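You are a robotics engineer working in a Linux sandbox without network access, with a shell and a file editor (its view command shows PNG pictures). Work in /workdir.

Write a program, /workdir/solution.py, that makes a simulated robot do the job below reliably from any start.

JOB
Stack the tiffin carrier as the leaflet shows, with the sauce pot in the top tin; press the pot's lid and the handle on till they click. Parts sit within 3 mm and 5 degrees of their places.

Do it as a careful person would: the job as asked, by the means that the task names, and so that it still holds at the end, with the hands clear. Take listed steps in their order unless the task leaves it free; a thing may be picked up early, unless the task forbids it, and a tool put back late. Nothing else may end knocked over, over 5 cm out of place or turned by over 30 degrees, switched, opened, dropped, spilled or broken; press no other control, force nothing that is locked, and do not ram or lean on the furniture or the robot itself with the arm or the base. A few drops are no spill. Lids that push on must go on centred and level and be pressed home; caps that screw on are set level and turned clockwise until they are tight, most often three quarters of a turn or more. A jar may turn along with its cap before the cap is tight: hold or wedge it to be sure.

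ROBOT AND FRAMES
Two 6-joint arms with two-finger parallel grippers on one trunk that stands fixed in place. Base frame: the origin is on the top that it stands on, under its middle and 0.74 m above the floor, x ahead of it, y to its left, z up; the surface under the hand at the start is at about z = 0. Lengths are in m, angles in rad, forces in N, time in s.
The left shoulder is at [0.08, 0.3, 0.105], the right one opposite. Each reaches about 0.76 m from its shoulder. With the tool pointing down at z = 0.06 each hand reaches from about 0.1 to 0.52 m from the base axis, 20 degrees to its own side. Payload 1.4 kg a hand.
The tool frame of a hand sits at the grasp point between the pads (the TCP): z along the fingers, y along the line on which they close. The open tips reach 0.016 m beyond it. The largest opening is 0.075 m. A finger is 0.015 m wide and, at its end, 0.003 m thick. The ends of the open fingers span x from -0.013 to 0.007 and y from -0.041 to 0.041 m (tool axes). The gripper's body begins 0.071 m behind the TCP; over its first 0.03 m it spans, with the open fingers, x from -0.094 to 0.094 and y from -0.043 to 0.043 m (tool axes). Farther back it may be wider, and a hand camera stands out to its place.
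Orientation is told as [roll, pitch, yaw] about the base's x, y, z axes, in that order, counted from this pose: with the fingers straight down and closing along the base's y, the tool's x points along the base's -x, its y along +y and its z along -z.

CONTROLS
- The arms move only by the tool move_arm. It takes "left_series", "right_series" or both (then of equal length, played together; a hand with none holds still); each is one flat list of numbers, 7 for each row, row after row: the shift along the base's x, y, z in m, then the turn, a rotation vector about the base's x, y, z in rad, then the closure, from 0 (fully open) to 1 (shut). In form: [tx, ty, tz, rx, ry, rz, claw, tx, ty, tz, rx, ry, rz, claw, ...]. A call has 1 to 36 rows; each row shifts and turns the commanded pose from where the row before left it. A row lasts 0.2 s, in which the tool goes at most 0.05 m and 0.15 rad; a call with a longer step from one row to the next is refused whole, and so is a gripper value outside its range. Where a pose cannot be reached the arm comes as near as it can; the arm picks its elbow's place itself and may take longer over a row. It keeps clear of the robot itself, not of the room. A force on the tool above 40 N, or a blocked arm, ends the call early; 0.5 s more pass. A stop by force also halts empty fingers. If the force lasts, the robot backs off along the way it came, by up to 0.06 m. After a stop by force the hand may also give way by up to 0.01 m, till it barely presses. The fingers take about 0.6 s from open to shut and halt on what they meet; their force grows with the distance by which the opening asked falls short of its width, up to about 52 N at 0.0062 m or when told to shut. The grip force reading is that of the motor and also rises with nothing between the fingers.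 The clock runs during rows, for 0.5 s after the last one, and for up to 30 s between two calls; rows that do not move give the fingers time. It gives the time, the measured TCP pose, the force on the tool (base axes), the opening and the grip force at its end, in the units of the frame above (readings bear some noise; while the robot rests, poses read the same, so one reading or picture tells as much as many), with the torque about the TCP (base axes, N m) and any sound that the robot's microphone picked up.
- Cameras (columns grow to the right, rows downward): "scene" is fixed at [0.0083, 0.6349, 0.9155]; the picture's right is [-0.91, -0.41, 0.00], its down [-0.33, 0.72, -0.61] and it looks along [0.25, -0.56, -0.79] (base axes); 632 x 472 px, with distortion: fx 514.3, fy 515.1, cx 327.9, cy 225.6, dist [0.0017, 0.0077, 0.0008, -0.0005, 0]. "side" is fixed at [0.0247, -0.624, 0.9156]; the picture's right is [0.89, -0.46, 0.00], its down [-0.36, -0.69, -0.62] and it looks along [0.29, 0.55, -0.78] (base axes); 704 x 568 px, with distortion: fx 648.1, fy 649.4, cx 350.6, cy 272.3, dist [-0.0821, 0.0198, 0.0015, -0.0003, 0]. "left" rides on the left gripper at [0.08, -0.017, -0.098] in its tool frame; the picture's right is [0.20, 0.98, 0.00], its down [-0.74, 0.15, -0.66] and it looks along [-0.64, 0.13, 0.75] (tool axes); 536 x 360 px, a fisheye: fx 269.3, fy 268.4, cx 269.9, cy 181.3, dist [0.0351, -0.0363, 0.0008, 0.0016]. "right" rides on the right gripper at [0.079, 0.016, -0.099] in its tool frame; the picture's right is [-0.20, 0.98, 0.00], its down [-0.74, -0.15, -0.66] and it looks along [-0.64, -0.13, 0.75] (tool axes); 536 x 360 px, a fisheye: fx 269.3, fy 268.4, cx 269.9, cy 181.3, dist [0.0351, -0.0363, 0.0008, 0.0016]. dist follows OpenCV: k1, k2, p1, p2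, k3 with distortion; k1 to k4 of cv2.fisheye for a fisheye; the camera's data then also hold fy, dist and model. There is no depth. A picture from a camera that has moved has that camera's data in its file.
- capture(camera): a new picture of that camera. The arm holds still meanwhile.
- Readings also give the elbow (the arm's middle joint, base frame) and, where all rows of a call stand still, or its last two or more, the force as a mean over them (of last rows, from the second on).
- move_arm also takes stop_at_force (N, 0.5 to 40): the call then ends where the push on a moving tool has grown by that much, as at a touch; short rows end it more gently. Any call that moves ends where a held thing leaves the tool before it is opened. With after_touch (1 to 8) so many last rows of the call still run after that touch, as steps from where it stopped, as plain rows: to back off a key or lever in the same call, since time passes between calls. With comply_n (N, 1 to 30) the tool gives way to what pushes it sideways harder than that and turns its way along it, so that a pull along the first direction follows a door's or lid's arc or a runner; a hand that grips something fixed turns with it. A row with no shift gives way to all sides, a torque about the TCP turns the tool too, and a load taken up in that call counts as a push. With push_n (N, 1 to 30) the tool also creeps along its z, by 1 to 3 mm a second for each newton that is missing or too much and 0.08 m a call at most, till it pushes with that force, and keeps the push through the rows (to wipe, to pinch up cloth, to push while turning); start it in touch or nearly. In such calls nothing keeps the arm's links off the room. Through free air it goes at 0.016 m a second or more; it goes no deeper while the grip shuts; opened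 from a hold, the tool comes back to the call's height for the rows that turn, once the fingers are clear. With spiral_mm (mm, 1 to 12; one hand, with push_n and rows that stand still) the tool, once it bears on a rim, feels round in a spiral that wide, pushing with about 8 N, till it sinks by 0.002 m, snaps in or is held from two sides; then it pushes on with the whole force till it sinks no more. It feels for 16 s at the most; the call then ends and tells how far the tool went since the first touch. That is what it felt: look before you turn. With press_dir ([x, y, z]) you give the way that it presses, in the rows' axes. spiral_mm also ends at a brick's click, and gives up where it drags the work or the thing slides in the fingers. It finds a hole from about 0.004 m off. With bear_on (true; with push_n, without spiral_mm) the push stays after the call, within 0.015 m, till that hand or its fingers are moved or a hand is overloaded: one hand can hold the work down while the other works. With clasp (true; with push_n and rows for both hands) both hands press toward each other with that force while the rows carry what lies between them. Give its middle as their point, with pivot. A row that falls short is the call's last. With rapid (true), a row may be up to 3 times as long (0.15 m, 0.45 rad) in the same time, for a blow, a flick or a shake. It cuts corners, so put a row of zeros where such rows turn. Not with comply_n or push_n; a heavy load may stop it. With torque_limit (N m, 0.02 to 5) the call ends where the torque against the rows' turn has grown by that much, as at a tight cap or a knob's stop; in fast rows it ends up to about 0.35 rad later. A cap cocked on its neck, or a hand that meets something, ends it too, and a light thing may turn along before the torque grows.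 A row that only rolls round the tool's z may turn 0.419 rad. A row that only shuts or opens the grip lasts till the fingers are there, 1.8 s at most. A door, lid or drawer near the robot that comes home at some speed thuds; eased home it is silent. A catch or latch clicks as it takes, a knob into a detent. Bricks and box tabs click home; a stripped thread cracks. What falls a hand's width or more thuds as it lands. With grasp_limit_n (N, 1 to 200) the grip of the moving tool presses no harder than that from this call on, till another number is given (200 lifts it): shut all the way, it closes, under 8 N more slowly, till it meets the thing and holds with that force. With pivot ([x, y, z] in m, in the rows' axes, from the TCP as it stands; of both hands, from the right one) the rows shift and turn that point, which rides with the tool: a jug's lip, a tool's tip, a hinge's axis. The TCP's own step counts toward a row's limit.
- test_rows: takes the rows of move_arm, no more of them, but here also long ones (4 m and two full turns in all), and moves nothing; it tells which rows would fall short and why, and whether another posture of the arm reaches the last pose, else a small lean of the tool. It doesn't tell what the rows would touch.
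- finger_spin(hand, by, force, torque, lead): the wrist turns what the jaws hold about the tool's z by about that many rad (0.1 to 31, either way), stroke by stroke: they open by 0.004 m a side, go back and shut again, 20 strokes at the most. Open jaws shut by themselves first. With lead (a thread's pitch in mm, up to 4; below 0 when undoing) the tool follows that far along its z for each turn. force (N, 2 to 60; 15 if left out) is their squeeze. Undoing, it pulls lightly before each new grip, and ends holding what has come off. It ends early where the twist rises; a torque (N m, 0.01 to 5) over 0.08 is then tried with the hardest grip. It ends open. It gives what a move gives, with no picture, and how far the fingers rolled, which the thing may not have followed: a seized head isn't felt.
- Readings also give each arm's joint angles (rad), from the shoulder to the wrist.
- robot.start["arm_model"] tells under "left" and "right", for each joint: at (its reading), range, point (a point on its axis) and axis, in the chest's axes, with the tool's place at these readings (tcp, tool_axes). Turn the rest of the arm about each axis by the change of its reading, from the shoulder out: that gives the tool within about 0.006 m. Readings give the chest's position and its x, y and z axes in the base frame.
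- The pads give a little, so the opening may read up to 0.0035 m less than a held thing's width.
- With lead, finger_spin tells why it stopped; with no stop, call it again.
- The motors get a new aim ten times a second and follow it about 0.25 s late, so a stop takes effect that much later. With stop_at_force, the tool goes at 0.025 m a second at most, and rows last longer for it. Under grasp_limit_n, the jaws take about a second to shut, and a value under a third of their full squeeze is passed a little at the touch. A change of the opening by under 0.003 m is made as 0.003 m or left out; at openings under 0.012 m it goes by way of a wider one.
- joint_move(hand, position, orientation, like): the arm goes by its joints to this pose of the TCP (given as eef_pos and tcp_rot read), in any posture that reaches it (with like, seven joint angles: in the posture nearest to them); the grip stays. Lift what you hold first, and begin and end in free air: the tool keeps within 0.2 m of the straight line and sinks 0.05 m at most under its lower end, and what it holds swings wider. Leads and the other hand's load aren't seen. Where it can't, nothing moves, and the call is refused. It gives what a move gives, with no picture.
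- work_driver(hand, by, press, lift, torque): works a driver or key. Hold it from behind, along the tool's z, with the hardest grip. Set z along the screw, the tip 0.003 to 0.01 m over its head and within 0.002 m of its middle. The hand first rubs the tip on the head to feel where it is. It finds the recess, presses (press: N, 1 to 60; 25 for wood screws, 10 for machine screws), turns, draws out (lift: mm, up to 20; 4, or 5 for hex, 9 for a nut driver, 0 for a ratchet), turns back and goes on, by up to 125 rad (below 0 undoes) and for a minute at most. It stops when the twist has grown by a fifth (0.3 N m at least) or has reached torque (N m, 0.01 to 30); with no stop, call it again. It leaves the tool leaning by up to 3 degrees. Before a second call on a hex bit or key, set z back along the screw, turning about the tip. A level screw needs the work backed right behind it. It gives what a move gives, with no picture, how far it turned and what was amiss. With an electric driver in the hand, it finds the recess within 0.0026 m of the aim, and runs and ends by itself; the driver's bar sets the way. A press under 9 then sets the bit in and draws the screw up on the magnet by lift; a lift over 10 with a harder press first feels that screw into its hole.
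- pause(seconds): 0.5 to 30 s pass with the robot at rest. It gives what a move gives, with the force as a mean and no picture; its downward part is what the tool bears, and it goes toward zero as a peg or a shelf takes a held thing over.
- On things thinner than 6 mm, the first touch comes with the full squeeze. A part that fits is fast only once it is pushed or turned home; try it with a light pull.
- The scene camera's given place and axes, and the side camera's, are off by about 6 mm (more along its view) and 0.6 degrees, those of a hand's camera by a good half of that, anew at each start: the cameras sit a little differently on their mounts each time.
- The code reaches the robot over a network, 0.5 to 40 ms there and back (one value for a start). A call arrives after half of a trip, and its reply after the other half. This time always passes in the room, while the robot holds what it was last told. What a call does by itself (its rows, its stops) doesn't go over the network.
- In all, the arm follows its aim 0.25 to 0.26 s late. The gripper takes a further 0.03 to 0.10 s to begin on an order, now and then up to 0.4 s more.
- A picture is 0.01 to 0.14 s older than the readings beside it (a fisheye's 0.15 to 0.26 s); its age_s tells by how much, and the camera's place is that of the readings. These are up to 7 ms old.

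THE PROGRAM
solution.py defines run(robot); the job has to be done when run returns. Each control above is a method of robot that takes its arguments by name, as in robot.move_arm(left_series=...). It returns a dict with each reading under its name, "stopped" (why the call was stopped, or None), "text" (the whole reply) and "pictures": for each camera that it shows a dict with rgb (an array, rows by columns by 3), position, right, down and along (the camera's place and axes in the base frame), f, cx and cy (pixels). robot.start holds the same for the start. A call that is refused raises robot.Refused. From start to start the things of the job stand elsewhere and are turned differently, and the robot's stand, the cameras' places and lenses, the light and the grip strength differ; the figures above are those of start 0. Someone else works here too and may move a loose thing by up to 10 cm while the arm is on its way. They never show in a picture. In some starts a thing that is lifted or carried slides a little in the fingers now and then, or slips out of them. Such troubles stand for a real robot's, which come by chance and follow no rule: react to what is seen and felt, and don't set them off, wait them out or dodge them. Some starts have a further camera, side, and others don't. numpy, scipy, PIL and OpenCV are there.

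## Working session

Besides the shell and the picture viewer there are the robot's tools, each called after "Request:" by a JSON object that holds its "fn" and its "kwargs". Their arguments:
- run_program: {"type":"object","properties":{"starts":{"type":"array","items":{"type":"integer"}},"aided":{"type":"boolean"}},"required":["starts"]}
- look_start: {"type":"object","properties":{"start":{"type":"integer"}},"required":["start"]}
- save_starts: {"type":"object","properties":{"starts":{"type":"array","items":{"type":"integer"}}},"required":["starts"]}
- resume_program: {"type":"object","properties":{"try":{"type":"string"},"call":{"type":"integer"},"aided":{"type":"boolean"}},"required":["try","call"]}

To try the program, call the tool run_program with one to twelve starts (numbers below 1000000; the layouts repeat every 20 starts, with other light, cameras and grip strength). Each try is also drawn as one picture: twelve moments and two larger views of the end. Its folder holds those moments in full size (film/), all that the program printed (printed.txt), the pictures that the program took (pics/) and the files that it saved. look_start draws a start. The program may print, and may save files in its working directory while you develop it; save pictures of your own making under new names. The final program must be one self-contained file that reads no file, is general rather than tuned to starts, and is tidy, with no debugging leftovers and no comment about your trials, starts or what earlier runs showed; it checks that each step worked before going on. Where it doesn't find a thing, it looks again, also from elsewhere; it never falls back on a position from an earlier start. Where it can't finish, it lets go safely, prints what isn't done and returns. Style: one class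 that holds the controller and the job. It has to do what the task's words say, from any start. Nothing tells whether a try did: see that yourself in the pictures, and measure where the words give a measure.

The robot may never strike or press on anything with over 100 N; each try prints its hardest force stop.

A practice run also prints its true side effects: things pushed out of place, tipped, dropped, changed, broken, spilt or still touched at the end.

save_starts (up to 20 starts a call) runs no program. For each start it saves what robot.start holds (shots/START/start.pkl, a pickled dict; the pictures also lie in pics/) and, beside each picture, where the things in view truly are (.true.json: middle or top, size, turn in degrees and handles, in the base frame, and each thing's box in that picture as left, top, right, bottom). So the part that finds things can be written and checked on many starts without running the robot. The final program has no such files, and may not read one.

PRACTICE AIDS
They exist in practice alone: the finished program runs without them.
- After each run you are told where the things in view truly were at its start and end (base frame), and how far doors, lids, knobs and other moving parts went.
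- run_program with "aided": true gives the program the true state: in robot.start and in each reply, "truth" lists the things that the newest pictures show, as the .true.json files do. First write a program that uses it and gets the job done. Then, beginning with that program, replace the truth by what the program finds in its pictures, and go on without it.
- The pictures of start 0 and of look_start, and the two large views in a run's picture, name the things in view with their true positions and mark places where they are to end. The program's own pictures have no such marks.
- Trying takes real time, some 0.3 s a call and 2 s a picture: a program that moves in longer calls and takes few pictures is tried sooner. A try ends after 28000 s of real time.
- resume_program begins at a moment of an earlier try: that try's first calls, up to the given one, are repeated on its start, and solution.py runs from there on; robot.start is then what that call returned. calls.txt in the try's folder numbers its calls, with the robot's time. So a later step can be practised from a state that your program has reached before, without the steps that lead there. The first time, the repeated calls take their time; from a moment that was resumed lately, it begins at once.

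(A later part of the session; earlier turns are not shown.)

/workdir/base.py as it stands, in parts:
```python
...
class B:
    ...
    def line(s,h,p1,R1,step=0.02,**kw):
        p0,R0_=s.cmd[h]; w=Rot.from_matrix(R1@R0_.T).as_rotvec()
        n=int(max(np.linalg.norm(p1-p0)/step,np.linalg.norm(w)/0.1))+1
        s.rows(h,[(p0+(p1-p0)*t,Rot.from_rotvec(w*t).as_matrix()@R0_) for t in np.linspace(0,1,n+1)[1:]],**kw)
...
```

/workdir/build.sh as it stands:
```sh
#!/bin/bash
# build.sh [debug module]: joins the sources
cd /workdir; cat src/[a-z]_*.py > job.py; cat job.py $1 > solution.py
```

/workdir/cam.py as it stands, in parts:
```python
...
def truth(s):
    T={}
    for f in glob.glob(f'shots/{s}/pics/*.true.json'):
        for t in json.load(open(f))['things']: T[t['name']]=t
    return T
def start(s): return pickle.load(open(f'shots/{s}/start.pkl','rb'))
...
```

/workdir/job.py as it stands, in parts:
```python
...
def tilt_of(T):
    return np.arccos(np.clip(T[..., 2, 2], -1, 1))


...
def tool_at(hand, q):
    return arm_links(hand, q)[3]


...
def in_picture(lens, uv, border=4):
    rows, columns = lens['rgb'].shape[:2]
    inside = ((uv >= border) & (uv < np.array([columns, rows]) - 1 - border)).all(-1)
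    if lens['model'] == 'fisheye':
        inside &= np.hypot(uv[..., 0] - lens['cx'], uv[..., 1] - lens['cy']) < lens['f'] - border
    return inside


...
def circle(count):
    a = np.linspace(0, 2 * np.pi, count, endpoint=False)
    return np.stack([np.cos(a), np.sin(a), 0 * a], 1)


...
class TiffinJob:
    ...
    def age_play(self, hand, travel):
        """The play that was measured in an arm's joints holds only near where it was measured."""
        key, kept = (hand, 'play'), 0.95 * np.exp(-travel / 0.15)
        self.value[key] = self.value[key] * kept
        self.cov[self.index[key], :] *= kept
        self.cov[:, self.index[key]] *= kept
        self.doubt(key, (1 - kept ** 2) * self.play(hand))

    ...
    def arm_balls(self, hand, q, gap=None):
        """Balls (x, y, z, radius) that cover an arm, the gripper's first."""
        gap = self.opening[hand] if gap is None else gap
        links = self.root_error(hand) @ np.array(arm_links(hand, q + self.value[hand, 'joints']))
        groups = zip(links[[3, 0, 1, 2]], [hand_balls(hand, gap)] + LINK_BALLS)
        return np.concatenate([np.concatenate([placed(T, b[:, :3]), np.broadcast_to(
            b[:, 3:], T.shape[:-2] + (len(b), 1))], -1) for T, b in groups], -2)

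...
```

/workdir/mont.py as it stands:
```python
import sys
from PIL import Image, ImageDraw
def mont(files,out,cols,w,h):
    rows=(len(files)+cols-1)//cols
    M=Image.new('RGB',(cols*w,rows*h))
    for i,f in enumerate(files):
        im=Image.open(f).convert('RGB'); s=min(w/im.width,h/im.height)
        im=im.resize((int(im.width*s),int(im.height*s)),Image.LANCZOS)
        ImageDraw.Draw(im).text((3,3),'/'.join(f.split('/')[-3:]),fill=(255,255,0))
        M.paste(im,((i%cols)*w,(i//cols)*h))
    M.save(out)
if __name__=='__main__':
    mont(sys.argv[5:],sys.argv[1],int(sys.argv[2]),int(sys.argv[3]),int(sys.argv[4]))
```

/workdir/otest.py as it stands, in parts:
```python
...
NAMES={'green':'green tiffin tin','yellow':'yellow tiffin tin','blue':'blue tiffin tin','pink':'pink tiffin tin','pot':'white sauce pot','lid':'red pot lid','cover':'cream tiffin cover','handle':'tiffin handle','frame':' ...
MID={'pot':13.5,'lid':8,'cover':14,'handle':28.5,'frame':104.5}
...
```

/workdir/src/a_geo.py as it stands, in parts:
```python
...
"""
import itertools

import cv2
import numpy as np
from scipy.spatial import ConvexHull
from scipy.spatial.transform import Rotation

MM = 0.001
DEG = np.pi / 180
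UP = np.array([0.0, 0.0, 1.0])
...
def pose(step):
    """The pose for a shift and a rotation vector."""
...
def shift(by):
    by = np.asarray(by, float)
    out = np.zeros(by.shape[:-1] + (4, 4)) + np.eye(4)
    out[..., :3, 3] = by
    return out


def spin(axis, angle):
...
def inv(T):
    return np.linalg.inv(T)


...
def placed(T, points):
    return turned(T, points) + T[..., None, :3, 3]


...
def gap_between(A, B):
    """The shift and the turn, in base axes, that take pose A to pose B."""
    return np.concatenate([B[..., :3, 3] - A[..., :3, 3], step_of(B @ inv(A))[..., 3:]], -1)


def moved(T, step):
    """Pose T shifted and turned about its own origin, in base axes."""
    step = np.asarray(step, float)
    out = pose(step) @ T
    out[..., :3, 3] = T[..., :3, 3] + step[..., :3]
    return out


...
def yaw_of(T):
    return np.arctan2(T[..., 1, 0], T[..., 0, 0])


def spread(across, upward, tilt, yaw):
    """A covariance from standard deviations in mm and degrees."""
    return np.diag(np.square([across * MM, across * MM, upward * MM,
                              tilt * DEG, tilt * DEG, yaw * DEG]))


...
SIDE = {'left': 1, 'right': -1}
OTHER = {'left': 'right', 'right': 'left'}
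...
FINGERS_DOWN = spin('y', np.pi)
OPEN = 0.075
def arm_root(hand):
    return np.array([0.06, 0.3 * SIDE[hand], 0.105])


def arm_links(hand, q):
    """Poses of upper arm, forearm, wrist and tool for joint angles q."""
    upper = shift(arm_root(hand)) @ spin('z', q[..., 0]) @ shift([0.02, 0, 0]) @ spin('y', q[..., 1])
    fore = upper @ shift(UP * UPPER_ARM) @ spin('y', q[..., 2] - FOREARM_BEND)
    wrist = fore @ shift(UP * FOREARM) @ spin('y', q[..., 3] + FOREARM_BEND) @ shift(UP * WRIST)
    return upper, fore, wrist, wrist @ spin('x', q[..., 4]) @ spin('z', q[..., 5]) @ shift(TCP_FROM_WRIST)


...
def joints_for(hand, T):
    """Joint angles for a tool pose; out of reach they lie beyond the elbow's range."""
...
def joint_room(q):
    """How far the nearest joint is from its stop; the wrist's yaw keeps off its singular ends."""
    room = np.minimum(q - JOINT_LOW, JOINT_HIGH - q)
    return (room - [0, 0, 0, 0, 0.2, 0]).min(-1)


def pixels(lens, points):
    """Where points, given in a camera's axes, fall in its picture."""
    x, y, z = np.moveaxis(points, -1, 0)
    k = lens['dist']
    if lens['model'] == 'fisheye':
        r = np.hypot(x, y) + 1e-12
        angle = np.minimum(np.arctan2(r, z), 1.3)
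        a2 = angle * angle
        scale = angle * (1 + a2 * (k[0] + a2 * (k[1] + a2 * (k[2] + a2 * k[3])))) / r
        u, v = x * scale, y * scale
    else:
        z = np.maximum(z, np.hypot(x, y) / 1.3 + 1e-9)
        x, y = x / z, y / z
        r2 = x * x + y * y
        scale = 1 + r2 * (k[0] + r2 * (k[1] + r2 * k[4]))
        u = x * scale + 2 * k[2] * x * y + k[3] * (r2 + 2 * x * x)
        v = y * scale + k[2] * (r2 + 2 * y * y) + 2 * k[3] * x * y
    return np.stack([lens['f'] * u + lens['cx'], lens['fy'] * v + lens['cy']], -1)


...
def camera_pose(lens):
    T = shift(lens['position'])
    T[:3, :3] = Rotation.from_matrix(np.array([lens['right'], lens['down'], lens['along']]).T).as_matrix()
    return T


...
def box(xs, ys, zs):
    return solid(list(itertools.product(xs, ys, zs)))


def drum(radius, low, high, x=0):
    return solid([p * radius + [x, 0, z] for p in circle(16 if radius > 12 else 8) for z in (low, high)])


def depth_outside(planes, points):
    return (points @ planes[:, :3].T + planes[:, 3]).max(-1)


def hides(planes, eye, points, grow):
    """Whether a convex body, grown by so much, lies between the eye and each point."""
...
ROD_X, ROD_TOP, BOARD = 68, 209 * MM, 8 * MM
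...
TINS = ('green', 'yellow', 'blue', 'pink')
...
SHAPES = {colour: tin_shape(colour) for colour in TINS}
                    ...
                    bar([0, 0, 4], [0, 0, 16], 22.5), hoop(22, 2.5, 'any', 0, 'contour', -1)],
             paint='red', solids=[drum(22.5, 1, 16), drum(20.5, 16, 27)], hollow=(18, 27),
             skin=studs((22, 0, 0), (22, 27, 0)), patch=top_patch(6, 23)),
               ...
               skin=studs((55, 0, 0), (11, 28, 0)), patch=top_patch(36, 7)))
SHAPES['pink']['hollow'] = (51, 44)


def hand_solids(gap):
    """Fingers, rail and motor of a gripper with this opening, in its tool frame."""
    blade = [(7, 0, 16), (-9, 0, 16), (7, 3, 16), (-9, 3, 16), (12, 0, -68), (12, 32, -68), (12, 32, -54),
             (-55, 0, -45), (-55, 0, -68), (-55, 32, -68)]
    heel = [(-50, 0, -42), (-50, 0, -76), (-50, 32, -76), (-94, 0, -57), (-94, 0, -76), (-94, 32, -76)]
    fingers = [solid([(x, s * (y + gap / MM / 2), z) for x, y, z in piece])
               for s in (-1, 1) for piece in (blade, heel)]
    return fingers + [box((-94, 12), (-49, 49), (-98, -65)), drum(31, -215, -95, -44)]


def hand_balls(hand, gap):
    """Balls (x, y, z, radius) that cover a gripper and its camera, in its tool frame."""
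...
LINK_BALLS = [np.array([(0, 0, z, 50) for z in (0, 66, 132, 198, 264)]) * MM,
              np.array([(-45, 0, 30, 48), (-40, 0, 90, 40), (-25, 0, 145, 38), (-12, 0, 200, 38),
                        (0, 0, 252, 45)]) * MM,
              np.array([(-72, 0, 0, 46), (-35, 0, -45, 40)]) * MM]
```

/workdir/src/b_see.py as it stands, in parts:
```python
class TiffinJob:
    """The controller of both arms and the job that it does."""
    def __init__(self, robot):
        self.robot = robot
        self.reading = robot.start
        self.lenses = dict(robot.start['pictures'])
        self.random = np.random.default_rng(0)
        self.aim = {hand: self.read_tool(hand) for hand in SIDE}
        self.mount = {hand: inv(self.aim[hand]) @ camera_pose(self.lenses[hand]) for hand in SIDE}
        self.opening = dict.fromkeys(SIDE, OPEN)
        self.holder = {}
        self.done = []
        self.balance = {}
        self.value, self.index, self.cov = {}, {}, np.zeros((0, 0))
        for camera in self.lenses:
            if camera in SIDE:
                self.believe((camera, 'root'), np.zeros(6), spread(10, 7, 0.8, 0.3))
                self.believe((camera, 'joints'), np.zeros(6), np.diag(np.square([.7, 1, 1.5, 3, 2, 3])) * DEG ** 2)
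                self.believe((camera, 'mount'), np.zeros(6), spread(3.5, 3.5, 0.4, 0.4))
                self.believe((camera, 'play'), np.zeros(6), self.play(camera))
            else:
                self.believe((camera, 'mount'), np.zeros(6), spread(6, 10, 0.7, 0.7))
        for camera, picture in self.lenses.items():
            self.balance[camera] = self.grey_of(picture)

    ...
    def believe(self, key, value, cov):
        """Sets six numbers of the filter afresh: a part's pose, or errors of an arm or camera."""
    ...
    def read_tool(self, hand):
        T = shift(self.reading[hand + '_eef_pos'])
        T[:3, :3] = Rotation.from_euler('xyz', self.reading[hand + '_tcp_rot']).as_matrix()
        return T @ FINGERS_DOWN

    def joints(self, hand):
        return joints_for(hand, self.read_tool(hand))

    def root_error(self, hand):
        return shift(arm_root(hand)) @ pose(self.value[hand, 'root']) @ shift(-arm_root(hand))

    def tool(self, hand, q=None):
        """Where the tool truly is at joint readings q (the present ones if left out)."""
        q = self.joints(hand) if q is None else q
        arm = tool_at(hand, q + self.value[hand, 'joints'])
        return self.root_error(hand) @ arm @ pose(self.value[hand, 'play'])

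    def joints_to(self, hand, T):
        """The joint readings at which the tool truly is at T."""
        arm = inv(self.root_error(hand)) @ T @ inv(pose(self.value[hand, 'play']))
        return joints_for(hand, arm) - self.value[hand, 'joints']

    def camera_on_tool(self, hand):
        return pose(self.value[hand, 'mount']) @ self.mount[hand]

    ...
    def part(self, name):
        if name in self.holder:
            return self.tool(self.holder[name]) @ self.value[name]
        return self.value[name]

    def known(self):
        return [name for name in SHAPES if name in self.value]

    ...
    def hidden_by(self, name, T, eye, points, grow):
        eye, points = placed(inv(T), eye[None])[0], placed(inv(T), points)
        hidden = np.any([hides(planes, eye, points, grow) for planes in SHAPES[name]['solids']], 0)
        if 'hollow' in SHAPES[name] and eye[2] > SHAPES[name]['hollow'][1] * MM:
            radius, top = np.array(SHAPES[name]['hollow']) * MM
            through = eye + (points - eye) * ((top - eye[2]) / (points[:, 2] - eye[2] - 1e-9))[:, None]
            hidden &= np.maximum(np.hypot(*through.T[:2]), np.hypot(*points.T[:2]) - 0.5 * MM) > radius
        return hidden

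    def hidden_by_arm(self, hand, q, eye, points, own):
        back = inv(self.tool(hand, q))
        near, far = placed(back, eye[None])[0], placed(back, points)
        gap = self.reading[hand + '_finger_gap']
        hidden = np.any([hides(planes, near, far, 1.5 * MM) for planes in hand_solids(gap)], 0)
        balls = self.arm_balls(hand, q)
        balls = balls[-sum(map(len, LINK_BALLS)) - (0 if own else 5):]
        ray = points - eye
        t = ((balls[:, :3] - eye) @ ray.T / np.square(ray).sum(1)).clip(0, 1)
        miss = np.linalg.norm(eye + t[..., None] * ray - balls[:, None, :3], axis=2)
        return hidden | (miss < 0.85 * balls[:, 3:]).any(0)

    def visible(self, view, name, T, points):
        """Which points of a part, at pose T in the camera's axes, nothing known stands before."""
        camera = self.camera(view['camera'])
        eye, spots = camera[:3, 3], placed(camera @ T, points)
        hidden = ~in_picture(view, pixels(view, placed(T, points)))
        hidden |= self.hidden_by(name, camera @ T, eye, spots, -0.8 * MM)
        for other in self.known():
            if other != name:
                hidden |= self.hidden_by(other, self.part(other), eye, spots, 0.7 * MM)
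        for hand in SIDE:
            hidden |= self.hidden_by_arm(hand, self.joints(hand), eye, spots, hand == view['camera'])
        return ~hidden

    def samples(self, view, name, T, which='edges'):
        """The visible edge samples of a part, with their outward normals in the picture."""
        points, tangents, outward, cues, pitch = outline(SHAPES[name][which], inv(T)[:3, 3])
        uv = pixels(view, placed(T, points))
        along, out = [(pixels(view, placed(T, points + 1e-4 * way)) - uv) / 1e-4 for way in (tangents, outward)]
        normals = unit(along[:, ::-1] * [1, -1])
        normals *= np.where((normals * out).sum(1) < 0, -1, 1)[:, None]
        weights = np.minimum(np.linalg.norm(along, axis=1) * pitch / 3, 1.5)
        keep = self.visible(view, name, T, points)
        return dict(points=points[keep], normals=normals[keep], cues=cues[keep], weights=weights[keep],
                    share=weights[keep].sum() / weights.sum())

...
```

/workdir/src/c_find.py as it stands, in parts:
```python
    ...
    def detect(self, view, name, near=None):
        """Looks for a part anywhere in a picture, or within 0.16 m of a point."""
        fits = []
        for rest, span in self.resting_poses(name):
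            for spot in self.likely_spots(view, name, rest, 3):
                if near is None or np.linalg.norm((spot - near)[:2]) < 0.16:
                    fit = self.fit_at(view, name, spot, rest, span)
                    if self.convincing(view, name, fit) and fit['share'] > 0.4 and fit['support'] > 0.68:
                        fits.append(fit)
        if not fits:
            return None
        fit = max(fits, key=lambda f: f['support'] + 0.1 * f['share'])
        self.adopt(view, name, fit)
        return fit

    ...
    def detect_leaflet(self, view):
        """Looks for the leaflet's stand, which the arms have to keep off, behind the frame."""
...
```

```bash
cd /workdir && python3 mont.py v/a.png 3 600 450 shots/2/pics/000_scene.png shots/4/pics/000_scene.png shots/5/pics/000_scene.png shots/11/pics/000_scene.png shots/14/pics/000_scene.png shots/17/pics/000_scene.png; for i in $(seq 0 19); do ls shots/$i/pics | grep -c side.png; done | tr '\n' ' '
```

```text
1 1 1 1 1 1 1 1 1 1 1 1 1 1 1 1 1 1 1 1 
```

```bash
cd /workdir && python3 - <<'E'
import re
s=open('src/b_see.py').read()
s=s.replace("""        self.aim = {hand: self.read_tool(hand) for hand in SIDE}
        self.mount = {hand: inv(self.aim[hand]) @ camera_pose(self.lenses[hand]) for hand in SIDE}
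        self.opening = dict.fromkeys(SIDE, OPEN)
""","""        self.posture = {hand: joints_for(hand, self.read_tool(hand)) for hand in SIDE}
        self.mount = {hand: inv(self.read_tool(hand)) @ camera_pose(self.lenses[hand]) for hand in SIDE}
        self.opening = dict.fromkeys(SIDE, OPEN)
        self.at_rest = True
""")
s=s.replace("""    def joints(self, hand):
        return joints_for(hand, self.read_tool(hand))

""","""    def gap(self, hand):
        return self.reading[hand + '_finger_gap']

""")
s=s.replace("q = self.joints(hand) if q is None else q","q = self.posture[hand] if q is None else q")
s=s.replace("""    def hidden_by_arm(self, hand, q, eye, points, own):
        back = inv(self.tool(hand, q))""","""    def hidden_by_arm(self, hand, eye, points, own):
        back = inv(self.tool(hand))""")
s=s.replace("""        gap = self.reading[hand + '_finger_gap']
        hidden = np.any([hides(planes, near, far, 1.5 * MM) for planes in hand_solids(gap)], 0)
        balls = self.arm_balls(hand, q)
""","""        hidden = np.any([hides(planes, near, far, 1.5 * MM) for planes in hand_solids(round(self.gap(hand), 3))], 0)
        balls = self.arm_balls(hand, self.posture[hand])
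""")
s=s.replace("self.hidden_by_arm(hand, self.joints(hand), eye,","self.hidden_by_arm(hand, eye,")
open('src/b_see.py','w').write(s)
s=open('src/a_geo.py').read()
s=s.replace("import itertools\n","import contextlib\nimport functools\nimport itertools\n")
s=s.replace("from scipy.spatial import ConvexHull\n","from scipy.sparse.csgraph import dijkstra\nfrom scipy.spatial import ConvexHull\n")
s=s.replace("def hand_solids(gap):","@functools.lru_cache\ndef hand_solids(gap):")
s=s.replace("""hollow=(18, 27),""","""hollow=(18, 27, 23),""").replace("SHAPES['pink']['hollow'] = (51, 44)","SHAPES['pink']['hollow'] = (51, 44, 5)")
s+='''
FINGER_BALLS, HAND_BALLS = 30, len(hand_balls('left', 0))
BLADE_BALLS = [i for i in range(FINGER_BALLS) if i % 15 < 8]
# The camera pole, the wall, and the ends of the top, where other things may stand.
FIXTURES = [drum(60, 0, 150), drum(35, 0, 900), box((740, 900), (-900, 900), (0, 900))]
TALL_THINGS = box((300, 800), (-360, 460), (0, 280))


# ---------------------------------------------------------------- grasps and places

def grasp_family(spots, pad, leans):
    """Tool poses that put the pads' point at depth pad on each spot and close along its y."""
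    return np.array([spot @ spin('y', sign * lean * DEG) @ FINGERS_DOWN @ spin('z', flip) @ shift([MM, 0, -pad * MM])
                     for spot in spots for lean in leans for sign in (1, -1) for flip in (0, np.pi)])


def upright_grasps(height, pad):
    return grasp_family([shift(UP * height * MM)], pad, range(10, 51, 5))


RIM_SPOTS = [spin('z', a * DEG) @ shift([53.6 * MM, 0, 39 * MM]) @ spin('z', np.pi / 2) for a in range(30, 151, 5)]
WOOD_SPOTS = [shift(UP * 48 * MM) @ spin('x', roll * DEG) for roll in range(-110, 111, 10)]
# For each part, in the leaflet's order: what it sits on and how high, how far above that it is
# lined up, its grasps, the opening for taking it and the squeeze for holding it.
STEPS = {colour: dict(on='frame', height=3.5 + 42 * i, hover=184 - 42 * i, opening=20, squeeze=200,
                      grasps=grasp_family(RIM_SPOTS, 11, range(24, 46, 3))) for i, colour in enumerate(TINS)}
STEPS.update(
    pot=dict(on='pink', height=4.5, hover=50, opening=58, squeeze=20, grasps=upright_grasps(21, 11)),
    lid=dict(on='pot', height=15, hover=35, opening=62, squeeze=20, grasps=upright_grasps(11, 12)),
    cover=dict(on='pink', height=42, hover=13, opening=42, squeeze=40, grasps=upright_grasps(20, 11)),
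    handle=dict(on='frame', height=199, hover=18, opening=34, squeeze=200,
                grasps=grasp_family(WOOD_SPOTS, 12, range(5, 56, 10))))
SURVEY = [(-0.45, -0.25, 1.0, 1.35, 0.3, 0.0), (0.15, -0.25, 1.0, 1.35, 0.0, 0.0)]
PARK = np.array([0.0, -0.35, 1.25, 1.3, 0.0, 0.0])


class Trouble(Exception):
    """A step did not work out."""
'''
open('src/a_geo.py','w').write(s)
s=open('src/b_see.py').read()
s=s.replace("radius, top = np.array(SHAPES[name]['hollow']) * MM","radius, top, _ = np.array(SHAPES[name]['hollow']) * MM")
open('src/b_see.py','w').write(s)
E
cat > src/d_plan.py <<'E'

    # ------------------------------------------------------------ planning

    @contextlib.contextmanager
    def imagine(self, postures):
        """Lets the arms stand in other postures for a while, in thought only."""
        real = self.posture
        self.posture = {**real, **postures}
        try:
            yield
        finally:
            self.posture = real

    def held(self, hand):
        return next((name for name, holder in self.holder.items() if holder == hand), None)

    def arm_balls(self, hand, q, gap=None):
        """Balls (x, y, z, radius) that cover an arm, the gripper's first."""
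        gap = self.gap(hand) if gap is None else gap
        links = self.root_error(hand) @ np.array(arm_links(hand, q + self.value[hand, 'joints']))
        groups = zip(links[[3, 0, 1, 2]], [hand_balls(hand, gap)] + LINK_BALLS)
        return np.concatenate([np.concatenate([placed(T, b[:, :3]), np.broadcast_to(
            b[:, 3:], T.shape[:-2] + (len(b), 1))], -1) for T, b in groups], -2)

    def loaded_balls(self, hand, q):
        """Balls that cover an arm and what it holds."""
        balls, name = self.arm_balls(hand, q), self.held(hand)
        if name is None:
            return balls
        skin = placed(self.tool(hand, q) @ self.value[name], SHAPES[name]['skin'])
        return np.concatenate([balls, np.concatenate([skin, 0 * skin[..., :1]], -1)], -2)

    def part_distance(self, name, points):
        """How far points are from a part, as far as that is under a hand's width."""
        shape, local = SHAPES[name], placed(inv(self.part(name)), points)
        distance = np.full(points.shape[:-1], 0.2)
        near = np.abs(local).max(-1) < {'leaflet': 1, 'frame': 0.32}.get(name, 0.18)
        local = local[near]
        outside = np.min([depth_outside(planes, local) for planes in shape.get('bulk', shape['solids'])], 0)
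        if 'hollow' in shape:
            radius, _, floor = np.array(shape['hollow']) * MM
            outside = np.maximum(outside, np.minimum(radius - np.hypot(*local.T[:2]), local[:, 2] - floor))
        distance[near] = outside
        return distance

    def clearance(self, hand, balls, ignore=(), floor=BOARD, crowd=()):
        """For each posture's balls, the least distance to the parts, the room and the robot."""
        points, radii = balls[..., :3], balls[..., 3]
        height = points[..., 2] - floor
        height[:, HAND_BALLS:HAND_BALLS + 2] = 1
        if ignore:
            height[:, BLADE_BALLS] = 1
        rooms = [height] + [depth_outside(planes, points) + 0.02 * (radii > 0.044) for planes in FIXTURES]
        rooms += [self.part_distance(name, points) for name in self.known()
                  if name not in ignore and name not in self.holder]
        if 'frame' in self.value:
            rooms.append(np.maximum(0.56 - np.abs(points[..., 1] - self.part('frame')[1, 3] - 0.0), points[..., 2] - 0.08))
        if 'frame' not in self.value or 'leaflet' not in self.value:
            front = self.part('frame')[0, 3] + 0.12 if 'frame' in self.value else 0
            rooms.append(np.maximum(depth_outside(TALL_THINGS, points), front - points[..., 0]))
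        room = (np.min(rooms, 0) - radii).min(-1)
        others = np.vstack([self.loaded_balls(OTHER[hand], self.posture[OTHER[hand]]), *crowd]
                           + [[*arm_root(OTHER[hand])[:2], 0.04, 0.06]])
        room = np.minimum(room, self.ball_gaps(balls, others) - 0.008)
        own_base = np.broadcast_to([*arm_root(hand)[:2], 0.04, 0.06], (len(balls), 1, 4))
        own = np.concatenate([balls[:, HAND_BALLS:HAND_BALLS + 8], own_base], 1)
        front = np.delete(balls, np.arange(HAND_BALLS, HAND_BALLS + sum(map(len, LINK_BALLS))), 1)
        return np.minimum(room, self.ball_gaps(front, own))

    @staticmethod
    def ball_gaps(first, second):
        a, b = first[..., :3].astype(np.float32), np.swapaxes(second[..., :3], -1, -2).astype(np.float32)
        squares = np.square(a).sum(-1, keepdims=True) + np.square(b).sum(-2, keepdims=True) - 2 * a @ b
        return (np.sqrt(np.abs(squares)) - first[..., 3:] - second[..., None, :, 3]).min((-1, -2))

    def leg(self, hand, start, end, level):
        """Postures from start to end: by the joints, or with the tool on a straight line."""
        t = np.linspace(0, 1, 2 + int(travel_of(end - start) / 0.012))[:, None]
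        if not level:
            return start + t * (end - start)
        first = self.tool(hand, start)
        return self.joints_to(hand, moved(first, t * gap_between(first, self.tool(hand, end))))

    def route(self, hand, goal, level):
        """A clear way to a posture, as a list of legs; a level one keeps the load upright."""
        ends = np.array([self.posture[hand], goal])
        end_room = self.clearance(hand, self.loaded_balls(hand, ends), floor=0.05) - 2 * MM
        end_spots = self.tool(hand, ends)[:, :3, 3]
        least_room = min(0.02, *joint_room(ends)) - 0.01

        def clear(q):
            away = np.linalg.norm(self.tool(hand, q)[:, None, :3, 3] - end_spots, axis=2)
            needed = np.minimum((end_room + 0.2 * away).min(1), 0.025)
            return (joint_room(q) > least_room) & (self.clearance(hand, self.loaded_balls(hand, q), floor=0.05) > needed)

        def passable(start, end):
            q = self.leg(hand, start, end, level)
            return np.abs(np.diff(q, axis=0)).max() < 0.25 and clear(q[::4]).all() and clear(q).all()

        if passable(*ends):
            return [self.leg(hand, *ends, level)]
        for scatter in (0.5, 1.0, 1.8):
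            t = self.random.uniform(-0.3, 1.3, (600, 1)).clip(0, 1)
            noise = self.random.normal(size=(600, 6)) * scatter * self.random.uniform(0.2, 1, (600, 1))
            if level:
                first, last = self.tool(hand, ends)
                steps = t * gap_between(last, first) * [1, 1, 1, 0, 0, 1] + noise * [0.1, 0.1, 0.06, 0, 0, 1]
                vias = self.joints_to(hand, moved(last, steps))
            else:
                vias = ends[0] + t * (ends[1] - ends[0]) + noise * [0.4, 0.4, 0.4, 0.5, 0.5, 0.6]
            vias = vias[joint_room(vias) > 0.03]
            nodes = np.vstack([ends, vias[clear(vias)][:120]]) if len(vias) else ends
            lengths, checked = travel_of(nodes[:, None] - nodes) ** 1.2 + 0.06, set()
            lengths[0, 1] = np.inf
            for _ in range(250):
                distance, before = dijkstra(lengths, indices=0, return_predecessors=True)
                if np.isinf(distance[1]):
                    break
                way = [1]
                while way[0]:
                    way.insert(0, before[way[0]])
                for a, b in zip(way, way[1:]):
                    if (a, b) not in checked and not passable(nodes[a], nodes[b]):
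                        lengths[a, b] = lengths[b, a] = np.inf
                        break
                    checked.add((a, b))
                else:
                    return [self.leg(hand, nodes[a], nodes[b], level) for a, b in zip(way, way[1:])]
        raise Trouble(f'the {hand} arm finds no clear way')

    def vantages(self, hand, spot, sight, distances, elevations, crowd=()):
        """Postures from which a hand's camera sees a spot, the best first. The function sight
        tells, for an arm that is imagined there, how good the view is."""
        draw, count = self.random.uniform, 6000
        camera = (shift(spot) @ spin('z', draw(0, 2 * np.pi, count))
                  @ spin('y', (90 + draw(*elevations, count)) * DEG) @ shift(-UP * draw(*distances, (count, 1)))
                  @ spin('z', draw(0, 2 * np.pi, count)) @ spin('y', draw(-25, 25, count) * DEG)
                  @ spin('x', -draw(8, 22, count) * DEG))
        q = self.joints_to(hand, camera @ inv(self.camera_on_tool(hand)))
        q = q[joint_room(q) > 0.12][:500]
        if len(q):
            q = q[self.clearance(hand, self.loaded_balls(hand, q), floor=0.05, crowd=crowd) > 0.03]
        effort = travel_of(q - self.posture[hand]) + 0.5 * travel_of(q - PARK)
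        scored = []
        for i in np.argsort(effort)[:60]:
            with self.imagine({hand: q[i]}):
                scored.append((sight() - 0.15 * effort[i], i))
        return [q[i] for _, i in sorted(scored, reverse=True)]

    def share_seen(self, camera, name):
        view = dict(self.lenses[camera], camera=camera)
        return self.samples(view, name, inv(self.camera(camera)) @ self.part(name))['share']

    def place_of(self, name):
        """Where a part belongs, turned in each of the ways that fit."""
        step = STEPS[name]
        below = self.part(step['on'])
        level = shift(placed(below, UP[None] * step['height'] * MM)[0]) @ spin('z', yaw_of(self.part('frame')))
        return level @ like_turns(name)

    def way_in(self, name, place):
        """A part's poses before the rods, over its place, and on down into it."""
        across = self.part('frame')[:3, 1]
        hover = STEPS[name]['hover'] * MM * UP
        offsets = [hover + 4 * MM * UP - 0.06 * across * np.sign(across[0])] + [hover * t for t in np.linspace(1, 0, 5)]
        return np.array([shift(offset) @ place for offset in offsets])

    def backed_off(self, name, tool, by):
        """Tool poses from which open fingers can go straight to a grasp, or leave it."""
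        return tool @ shift(-UP * by) if name == 'handle' else shift(UP * by) @ tool

    def ease(self, hand, name, tools):
        """How easily an arm goes through rows of tool poses: 1 is with room to spare, under 0 not at all."""
        q = self.joints_to(hand, tools)
        ease = np.minimum(joint_room(q).min(0) / 0.15, 1.0)
        able = ease > 0
        if able.any():
            with self.imagine({OTHER[hand]: PARK}):
                balls = self.arm_balls(hand, q[:, able].reshape(-1, 6), STEPS[name]['opening'] * MM)
                room = self.clearance(hand, balls, ignore=(name,)).reshape(len(q), -1).min(0)
            ease[able] = np.minimum(ease[able], (room + 2 * MM) / 0.014)
        return ease - 0.03 * np.abs(q[-1, ..., 3:]).sum(-1)

    def ease_of_taking(self, hand, name, part):
        """For each like turn of a part that lies at this pose and each grasp, the ease and the tool's pose."""
        tools = part @ like_turns(name)[:, None] @ STEPS[name]['grasps']
        ease = self.ease(hand, name, np.array([shift(UP * 0.05) @ tools, self.backed_off(name, tools, 0.045),
                                               self.backed_off(name, tools, 0.02), tools]))
        if name not in TINS:
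            ease = np.minimum(ease, 2.5 - np.abs(tools[..., 2, 1]) / np.sin(15 * DEG))
            ease -= 0.5 * np.abs(tools[..., 2, 1])
        return ease, tools

    def ease_of_placing(self, hand, name, grasps):
        """For each like turn of a part's place and each grasp, the ease of setting it in."""
        tools = self.way_in(name, self.place_of(name))[:, :, None] @ grasps
        return self.ease(hand, name, np.concatenate([self.backed_off(name, tools[-1:], 0.022), tools]))

    def choose_grasp(self, name):
        """The hand and the tool's pose on the part that suit both taking and placing it best."""
        options = []
        for hand in SIDE:
            grasps = STEPS[name]['grasps']
            taking, tools = self.ease_of_taking(hand, name, self.part(name))
            placing = self.ease_of_placing(hand, name, grasps).max(0)
            ease = np.minimum(taking, placing) + 0.1 * (taking + placing) + 0.3 * -grasps[:, 2, 2] * (name != 'handle')
            best = np.unravel_index(ease.argmax(), ease.shape)
            options.append((ease[best], min(taking[best], placing[best[1]]), hand, inv(self.part(name)) @ tools[best]))
        return max(options, key=lambda option: option[0])[1:]
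E
python3 - <<'E'
s=open('/workdir/src/a_geo.py').read()
s=s.replace('''def pixels(lens''','''def travel_of(change):
    """Roughly how far a change of the joint angles moves the arm."""
    return np.linalg.norm(change * [0.45, 0.45, 0.35, 0.25, 0.18, 0.12], axis=-1)


def pixels(lens''',1)
s=s.replace('''RIM_SPOTS =''','''def like_turns(name):
    """The turns about its own z that leave a part as it is."""
    return spin('z', np.arange(0, 2 * np.pi - 1e-6, SHAPES[name].get('turn', 10 * DEG)))


RIM_SPOTS =''',1)
open('/workdir/src/a_geo.py','w').write(s)
E
cat > ptest.py <<'E'
import sys,pickle,types,json,time,glob
from job import *
from otest import NAMES,MID
def load(i,rng=None):
    st=pickle.load(open('shots/%d/start.pkl'%i,'rb')); J=TiffinJob(types.SimpleNamespace(start=st))
    tr={}
    for f in glob.glob('shots/%d/pics/*.true.json'%i):
        d=json.load(open(f)); d=d['things'] if isinstance(d,dict) else d
        for t in d: tr[t['name']]=t
    for n,full in NAMES.items():
        t=tr[full]; c=np.array(t['centre'],float); yaw=t['yaw']*DEG
        if n=='leaflet': T=shift(c)@spin('z',yaw+np.pi/2)@shift(-np.array([96.5,0,128])*MM)
        elif n=='handle' and t['tilt']>50:
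            T=shift(c)@spin('z',yaw)@spin('x',(95 if rng is None or rng.random()<.5 else -95)*DEG)@shift([0,0,-.0285])
        else: T=shift(c)@spin('z',yaw)@shift([0,0,-MID.get(n,22.5)*MM])
        J.believe(n,T,spread(1,1,1,1))
    J.posture={h:PARK.copy() for h in SIDE}
    return J
def desc(J,n,g):
    T=J.part(n)@g; lean=np.arccos(-g[2,2])/DEG
    return 'lean%2.0f'%lean
if __name__=='__main__':
    rng=np.random.default_rng(int(sys.argv[1]))
    for i in range(20):
        J=load(i,rng); out=[]; t0=time.time()
        for n in STEPS:
            e,h,g=J.choose_grasp(n); out.append('%s %s%5.2f %s'%(n[:2],h[0].upper(),e,desc(J,n,g)[4:]))
            J.value[n]=J.place_of(n)[0]
        print('%2d'%i,'|'.join(out),'%.0fs'%(time.time()-t0))
E
export OMP_NUM_THREADS=1; ./build.sh && python3 ptest.py 0
```

```text
 0 gr R 0.97 33|ye R 0.98 33|bl L 0.96 39|pi L 0.97 30|po L 0.28 25|li R 0.50 25|co L 0.96 30|ha R 0.92 55 7s
 1 gr R 0.93 39|ye L 0.90 30|bl L 0.92 30|pi L 0.94 30|po L 0.27 25|li L 0.51 25|co L 0.96 25|ha L 0.93 90 6s
 2 gr R 0.97 33|ye R 0.98 33|bl R 0.92 33|pi L 0.96 33|po L 0.18 30|li R 0.50 30|co L 0.96 30|ha R 0.92 55 6s
 3 gr R 0.97 39|ye R 0.91 42|bl L 0.92 30|pi L 0.94 27|po L 0.27 25|li L 0.29 40|co L 0.96 25|ha L 0.12 82 6s
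 4 gr R 0.96 39|ye L 0.90 30|bl L 0.95 33|pi L 0.94 27|po L 0.27 25|li L 0.29 40|co L 0.96 25|ha L 0.86 56 5s
 5 gr R 0.94 33|ye R 0.97 36|bl R 0.93 33|pi L 0.94 33|po L 0.18 30|li R 0.50 30|co L 0.96 30|ha R 0.92 55 6s
 6 gr R 0.96 42|ye L 0.94 30|bl L 0.97 33|pi L 0.96 27|po L 0.27 25|li R 0.28 40|co L 0.96 25|ha R 0.86 90 5s
 7 gr R 0.97 39|ye L 0.92 30|bl L 0.95 30|pi L 0.97 27|po L 0.27 25|li R 0.28 40|co L 0.96 25|ha L 0.86 56 6s
 8 gr R 0.95 36|ye R 0.97 33|bl R 0.97 33|pi L 0.93 30|po L 0.39 20|li R 0.51 30|co L 0.96 25|ha R 0.66 70 7s
 9 gr R 0.97 33|ye R 0.96 36|bl R 0.97 33|pi L 0.94 33|po L 0.18 30|li R 0.50 30|co L 0.96 30|ha L 0.93 90 6s
10 gr R 0.97 39|ye L 0.96 30|bl L 0.96 33|pi L 0.93 33|po L 0.27 25|li R 0.50 30|co L 0.96 30|ha R 0.92 55 5s
11 gr R 0.95 36|ye R 0.94 36|bl L 0.96 33|pi L 0.94 27|po L 0.39 20|li R 0.51 30|co L 0.96 25|ha R 0.93 55 7s
12 gr R 0.98 36|ye L 0.95 39|bl L 0.94 30|pi L 0.93 27|po L 0.38 20|li R 0.43 35|co L 0.96 25|ha R 0.94 55 7s
13 gr R 0.98 36|ye L 0.91 30|bl L 0.97 33|pi L 0.94 30|po L 0.27 25|li R 0.50 30|co L 0.96 30|ha R 0.92 55 6s
14 gr R 0.98 39|ye L 0.91 36|bl L 0.97 33|pi L 0.97 33|po L 0.18 30|li R 0.50 30|co L 0.96 30|ha R 0.53 99 6s
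15 gr R 0.97 39|ye R 0.95 39|bl R 0.95 33|pi L 0.97 33|po L 0.18 30|li R 0.50 30|co L 0.96 30|ha R 0.92 55 6s
16 gr R 0.98 36|ye R 0.97 36|bl R 0.95 33|pi L 0.97 33|po L 0.18 30|li R 0.50 30|co L 0.96 30|ha R-0.19 90 6s
17 gr R 0.97 33|ye R 0.97 33|bl L 0.97 33|pi L 0.97 33|po L 0.18 30|li R 0.50 30|co L 0.96 30|ha R 0.93 90 5s
18 gr R 0.98 36|ye L 0.92 30|bl L 0.93 33|pi L 0.96 30|po L 0.27 25|li R 0.50 30|co L 0.96 30|ha R 0.92 55 6s
19 gr R 0.96 39|ye L 0.94 33|bl R 0.98 42|pi L 0.97 27|po L 0.27 25|li R 0.28 40|co L 0.96 25|ha R 0.80 80 5s
```

```bash
cd /workdir && cat > src/e_move.py <<'E'

    # ------------------------------------------------------------ moving

    def note(self, reply):
        """Takes in the readings of a reply."""
        self.reading, self.at_rest = reply, True
        for hand in SIDE:
            q = joints_for(hand, self.read_tool(hand))
            travel = travel_of(q - self.posture[hand])
            self.posture[hand] = q
            if travel > 0.3 * MM:
                self.age_play(hand, travel)
                self.at_rest = False

    def settle(self):
        for _ in range(8):
            if not self.at_rest:
                self.note(self.robot.pause(seconds=0.5))

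    def send(self, hand, steps, **options):
        """Plays rows of shifts and turns; tells whether all of them ran."""
        rows = np.column_stack([steps, np.full(len(steps), 1 - self.opening[hand] / OPEN)])
        for first in range(0, len(rows), 36):
            self.note(self.robot.move_arm(**{hand + '_series': rows[first:first + 36].ravel().tolist()}, **options))
            if self.reading['stopped'] or 'out of reach' in self.reading['text']:
                return False
        return True

    def follow(self, hand, legs, pace, **options):
        """Moves along legs of postures by so much a row, easing into and out of each."""
        steps = []
        for q in legs:
            along = np.concatenate([[0], np.cumsum(travel_of(np.diff(q, axis=0)) + 1e-9)])
            turn = np.linalg.norm(gap_between(*tool_at(hand, np.array([q[:-1], q[1:]])))[:, 3:], axis=1).sum()
            count = int(max(along[-1] / pace, turn / (4 * pace))) + 1
            speeds = np.array([0.5] + [1] * count + [0.5, 0.2]) if count > 1 else np.ones(1)
            marks = np.concatenate([[0], np.cumsum(speeds)]) * along[-1] / speeds.sum()
            tools = tool_at(hand, np.stack([np.interp(marks, along, joint) for joint in q.T], 1))
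            for step in gap_between(tools[:-1], tools[1:]):
                pieces = int(max(np.linalg.norm(step[:3]) / 0.045, np.linalg.norm(step[3:]) / 0.14)) + 1
                steps += [step / pieces] * pieces
            steps.append(np.zeros(6))
        ran = self.send(hand, np.array(steps), **options)
        self.settle()
        return ran

    def travel(self, hand, goal):
        """Takes an arm to a posture through free air."""
        for _ in range(4):
            if travel_of(goal - self.posture[hand]) < 0.02:
                return
            loaded = self.held(hand) is not None
            self.follow(hand, self.route(hand, goal, loaded), 0.016 if loaded else 0.025)
            self.check_hold(hand)
        raise Trouble(f'the {hand} arm does not get where it should')

    def glide(self, hand, target, pace=0.008, **options):
        """Moves the tool on a straight line to a true pose."""
        q = self.leg(hand, self.posture[hand], self.joints_to(hand, target), True)
        q[0] = self.posture[hand]
        return self.follow(hand, [q], pace, **options)

    def creep(self, hand, target, within=0.7 * MM):
        """Glides to a pose and makes up for what the soft joints leave out."""
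        for _ in range(5):
            miss = gap_between(self.tool(hand), target)
            if np.linalg.norm(miss[:3]) < within and np.linalg.norm(miss[3:]) < within / 0.07:
                return
            self.glide(hand, target)
            self.check_hold(hand)

    def set_fingers(self, hand, opening, **options):
        self.opening[hand] = opening
        self.send(hand, np.zeros((3, 6)), **options)
        self.settle()

    def check_hold(self, hand):
        pass

    def park(self, hand):
        self.travel(hand, PARK)
E
cat > src/f_look.py <<'E'

    # ------------------------------------------------------------ looking

    def look(self, camera, names=()):
        """Takes a picture and measures the frame and these parts in it; gives the view and the fits."""
        view = self.snap(camera)
        fits = {}
        for name in dict.fromkeys(['frame', *names]):
            if name in self.value:
                fits[name] = self.track(view, name, spread(4, 4, 5, 5) if name in self.holder else spread(4, 2, 2, 4))
        return view, fits

    def scan(self, camera):
        """Takes a picture, measures all known parts in it and looks for the others."""
        view = self.look(camera, self.known())[0]
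        for name in ('frame', *STEPS):
            if name not in self.value:
                self.detect(view, name)
        if 'frame' in self.value and 'leaflet' not in self.value:
            self.detect_leaflet(view)

    def survey(self):
        """Draws the arms back and looks over the top from above."""
        for hand in SIDE:
            self.follow(hand, [self.leg(hand, self.posture[hand], PARK, False)], 0.025)
        for hand in SIDE:
            for posture in SURVEY:
                self.travel(hand, np.array(posture) * [SIDE[hand], 1, 1, 1, SIDE[hand], SIDE[hand]])
                self.scan(hand)
            self.park(hand)

    def go_and_see(self, hand, spot, sight, distances=(0.2, 0.3), elevations=(40, 85), crowd=()):
        """Takes a hand's camera to the best vantage on a spot that it can reach."""
        self.set_fingers(hand, OPEN)
        for posture in self.vantages(hand, spot, sight, distances, elevations, crowd)[:3]:
            with contextlib.suppress(Trouble):
                self.travel(hand, posture)
                return
        raise Trouble(f'the {hand} camera finds no vantage')
E
cat > dbg.py <<'E'


import pickle, time
NAMES={'green':'green tiffin tin','yellow':'yellow tiffin tin','blue':'blue tiffin tin','pink':'pink tiffin tin','pot':'white sauce pot','lid':'red pot lid','cover':'cream tiffin cover','handle':'tiffin handle','frame':'tiffin frame','leaflet':'tiffin carrier leaflet'}
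MID={'pot':13.5,'lid':8,'cover':14,'handle':28.5,'frame':104.5}
class Spy:
    def __init__(s,robot,job): s.r=robot; s.job=job; s.start=robot.start; s.Refused=robot.Refused; s.n=0
    def __getattr__(s,k):
        def call(**kw):
            r=getattr(s.r,k)(**kw); s.n+=1
            for t in r.get('truth') or []: s.job.truth[t['name']]=dict(t,at=s.n)
            extra={a:b for a,b in r.items() if not a.startswith(('left_','right_','chest','text','truth','pictures','time')) and b is not None and 'joints allow' not in a}
            if extra: s.job.log('   !',k,extra)
            return r
        return call
class Dbg(TiffinJob):
    def __init__(s,robot):
        s.truth={}; s.f=open('log.txt','w'); s.k=0; s.t0=time.time(); s.views=[]
        super().__init__(Spy(robot,s))
    def log(s,*a):
        print('[%d|%.0f]'%(s.robot.n,time.time()-s.t0),*a,file=s.f,flush=True)
    def err(s,n):
        t=s.truth.get(NAMES[n])
        if not t or n not in s.value: return ''
        T=s.part(n); c=placed(T,np.array([[96.5,0,128] if n=='leaflet' else [0,0,MID.get(n,22.5)]])*MM)[0]
        e=((c-t['centre'])*1e3).round(1); y=(yaw_of(T)/DEG-t['yaw']+90+(90 if n=='leaflet' else 0))%180-90
        return 'e%s%s t%.0f/%d%s'%(e,' y%.1f'%y if 'turn' in SHAPES[n] else '',tilt_of(T)/DEG,t['tilt'],'' if t['at']==s.robot.n else ' (old)')
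    def true(s,n):
        t=s.truth.get(NAMES[n]); return t and (t['centre'],t['yaw'],t['tilt'],t.get('foot_top_z'))
    def flush(s):
        if s.views:
            view,k,marks=s.views.pop(); S=2
            im=cv2.resize(view['rgb'],None,fx=S,fy=S,interpolation=cv2.INTER_CUBIC)
            for n,uv in marks.items():
                for u in uv:
                    x,y=((u+.5)*S).astype(int); im[max(y-1,0):y+1,max(x-1,0):x+1]=(0,255,0) if n!='green' else (255,0,255)
            cv2.imwrite('o%03d.jpg'%k,im[...,::-1])
    def mark(s,view,n):
        if n in s.value and s.views:
            T=inv(s.camera(view['camera']))@s.part(n); s.views[-1][2][n]=pixels(view,placed(T,s.samples(view,n,T)['points']))
    def snap(s,cam):
        s.flush(); v=super().snap(cam); s.k+=1; s.views.append((v,s.k,{})); s.log('PIC',s.k,cam); return v
    def track(s,view,n,*a,**k):
        f=super().track(view,n,*a,**k)
        if f is not None: s.mark(view,n); s.log('    ',n,'sup %.2f sh %.2f sur %.0f'%(f['support'],f['share'],f['surprise']) if f else 'FAIL',s.err(n))
        return f
    def adopt(s,view,n,f):
        super().adopt(view,n,f); s.mark(view,n); s.log('     NEW',n,'sup %.2f sh %.2f'%(f['support'],f['share']),s.err(n))
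    def force(s,h): return np.round(s.reading[h+'_force'],1)
def mm(step): return np.concatenate([step[:3]/MM,step[3:]/DEG]).round(1)
E
cat > x1.py <<'E'
def run(robot):
    J=Dbg(robot)
    try:
        J.survey()
        for n in SHAPES: J.log(n,J.err(n) or 'missing')
    finally:
        J.flush()
E
sed -i "s/fit\['support'\] > 0.68/fit['support'] > 0.76/" src/c_find.py
cat > build.sh <<'E'
#!/bin/bash
# build.sh [debug modules]: joins the sources
cd /workdir; cat src/[a-z]_*.py > job.py; cat job.py "$@" > solution.py
E
./build.sh dbg.py x1.py; python3 - <<'E'
from job import *
import ptest
J=ptest.load(0)
for q in [PARK]+[np.array(s) for s in SURVEY]:
    with J.imagine({'left':q}):
        T=J.tool('left'); C=J.camera('left'); print(T[:3,3].round(3),T[:3,2].round(2),C[:3,3].round(3),C[:3,2].round(2), J.arm_balls('left',q)[:HAND_BALLS,2].min())
E
```

```text
[0.312 0.3   0.375] [ 0.81  0.   -0.59] [0.186 0.283 0.367] [0.99 0.13 0.07] 0.3665916921452051
[0.27  0.144 0.425] [ 0.61 -0.62 -0.48] [0.162 0.21  0.405] [ 0.84 -0.51  0.17] 0.4090118865156575
[0.32  0.339 0.422] [ 0.85  0.13 -0.5 ] [0.199 0.304 0.401] [0.95 0.28 0.17] 0.40523734842770015
```

```bash
cd /workdir && python3 - <<'E'
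s=open('src/b_see.py').read()
old=s[s.index("    def visible(self"):s.index("    def samples(self")]
new='''    def in_sight(self, camera, spots, but=None):
        """Which spots a camera sees, with no arm or known part before them."""
        T = self.camera(camera)
        seen = in_picture(self.lenses[camera], pixels(self.lenses[camera], placed(inv(T), spots)))
        for name in self.known():
            if name != but:
                seen &= ~self.hidden_by(name, self.part(name), T[:3, 3], spots, 0.7 * MM)
        for hand in SIDE:
            seen &= ~self.hidden_by_arm(hand, T[:3, 3], spots, hand == camera)
        return seen

    def visible(self, view, name, T, points):
        """Which points of a part, at pose T in the camera's axes, are in sight."""
        own = self.hidden_by(name, T, np.zeros(3), placed(T, points), -0.8 * MM)
        return ~own & self.in_sight(view['camera'], placed(self.camera(view['camera']) @ T, points), name)

'''
s=s.replace(old,new); open('src/b_see.py','w').write(s)
E
./build.sh; cat > t.py <<'E'
from job import *
import pickle,types,time
st=pickle.load(open('shots/0/start.pkl','rb')); J=TiffinJob(types.SimpleNamespace(start=st)); J.posture={h:PARK.copy() for h in SIDE}
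for spot in [(0.36,0.02,0),(0.36,0.36,0),(0.25,0.15,0)]:
    spot=np.array(spot); ring=np.vstack([spot+circle(12)*r for r in (0.06,0.13,0.2)])
    t=time.time(); V=J.vantages('left',spot,lambda:J.in_sight('left',ring).mean(),(0.3,0.42),(45,85)); print(len(V),time.time()-t)
    for q in V[:4]:
        with J.imagine({'left':q}):
            T=J.tool('left'); C=J.camera('left'); print(q.round(2),T[:3,3].round(2),C[:3,3].round(2),C[:3,2].round(2),J.in_sight('left',ring).mean().round(2))
E
python3 t.py
```

```text
12 0.09090805053710938
[-1.58 -0.47  2.48  1.19 -1.05  1.87] [0.22 0.14 0.17] [0.18 0.13 0.29] [ 0.33  0.12 -0.94] 0.94
[-1.41 -0.36  2.01  1.4  -0.7   1.22] [0.23 0.15 0.22] [0.21 0.2  0.33] [ 0.13 -0.41 -0.9 ] 0.89
[-1.45 -0.64  2.42  1.05 -0.74  1.36] [0.22 0.16 0.16] [0.2  0.23 0.27] [ 0.14 -0.54 -0.83] 0.89
[-0.96 -0.89  2.38  0.61 -0.19 -1.73] [0.21 0.07 0.23] [0.1  0.06 0.3 ] [ 0.86  0.08 -0.51] 0.86
25 0.05952119827270508
[ 1.4  -0.67  2.23  1.24  0.82 -1.56] [0.24 0.42 0.23] [0.21 0.4  0.35] [ 0.15  0.18 -0.97] 0.94
[ 1.5  -0.11  2.03  1.25  1.05 -1.03] [0.24 0.5  0.22] [0.19 0.48 0.34] [ 0.36  0.17 -0.92] 0.94
[ 1.34 -0.62  2.09  1.21  0.79 -1.52] [0.25 0.43 0.26] [0.22 0.39 0.38] [ 0.16  0.32 -0.93] 0.92
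[ 1.36  0.39  1.63  1.4   0.87 -1.16] [0.27 0.57 0.16] [0.26 0.59 0.28] [ 0.13 -0.16 -0.98] 0.92
58 0.08530592918395996
[ 0.18 -0.95  2.2   1.3   0.53 -1.49] [0.2  0.2  0.23] [0.15 0.17 0.34] [ 0.44  0.26 -0.86] 0.89
[-0.49 -0.52  1.8   1.36  0.35 -0.75] [0.18 0.14 0.25] [0.08 0.16 0.33] [ 0.79 -0.14 -0.6 ] 0.83
[-0.1  -0.73  2.15  1.33  0.54 -0.57] [0.17 0.18 0.2 ] [0.07 0.19 0.28] [ 0.77 -0.07 -0.64] 0.83
[-0.64 -0.54  1.73  1.41 -0.01 -1.79] [0.21 0.14 0.28] [0.15 0.09 0.38] [ 0.49  0.39 -0.78] 0.83
```

```bash
cd /workdir && python3 - <<'E'
s=open('src/a_geo.py').read()
s=s.replace("SURVEY = [(-0.45, -0.25, 1.0, 1.35, 0.3, 0.0), (0.15, -0.25, 1.0, 1.35, 0.0, 0.0)]\n","")
s=s.replace("PARK = np.array([0.0, -0.35, 1.25, 1.3, 0.0, 0.0])","PARK = np.array([0.0, -0.75, 2.0, 1.25, 0.0, 0.0])")
open('src/a_geo.py','w').write(s)
s=open('src/d_plan.py').read()
s=s.replace("self.random.uniform, 6000","self.random.uniform, 20000")
open('src/d_plan.py','w').write(s)
s=open('src/f_look.py').read()
old=s[s.index("        for hand in SIDE:\n            for posture in SURVEY"):s.index("    def go_and_see")]
new='''        for hand in SIDE:
            for x, y in ((0.36, 0.08), (0.4, 0.36), (0.28, 0.2)):
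                self.overlook(hand, np.array([x, y * SIDE[hand], 0]))
            self.park(hand)

    def overlook(self, hand, spot):
        ring = np.vstack([spot + UP * 0.06 + circle(12) * radius for radius in (0.05, 0.11, 0.17)])
        self.go_and_see(hand, spot, lambda: self.in_sight(hand, ring).mean(), (0.3, 0.4), (50, 88))
        self.scan(hand)

'''
s=s.replace(old,new)
s=s.replace("        self.set_fingers(hand, OPEN)\n","        if self.opening[hand] != OPEN:\n            self.set_fingers(hand, OPEN)\n")
open('src/f_look.py','w').write(s)
E
./build.sh dbg.py x1.py; cat > t.py <<'E'
from job import *
import pickle,types,time
st=pickle.load(open('shots/0/start.pkl','rb')); J=TiffinJob(types.SimpleNamespace(start=st))
for q in J.leg('left',J.posture['left'],PARK,False)[::8]:
    b=J.arm_balls('left',q)[:HAND_BALLS]; print(J.tool('left',q)[:3,3].round(3),(b[:,2]-b[:,3]).min().round(3),(b[:,0]+b[:,3]).max().round(3))
print(J.clearance('left',J.arm_balls('left',PARK[None]),floor=.05),J.tool('left',PARK)[:3,3])
E
python3 t.py
```

```text
[0.397 0.297 0.113] 0.097 0.502
[0.374 0.297 0.148] 0.131 0.467
[0.346 0.298 0.175] 0.159 0.429
[0.317 0.299 0.196] 0.18 0.39
[0.286 0.299 0.209] 0.193 0.35
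[0.256 0.3   0.215] 0.2 0.31
[0.229 0.3   0.215] 0.2 0.271
[0.03223542] [0.22215406 0.3        0.21349626]
```

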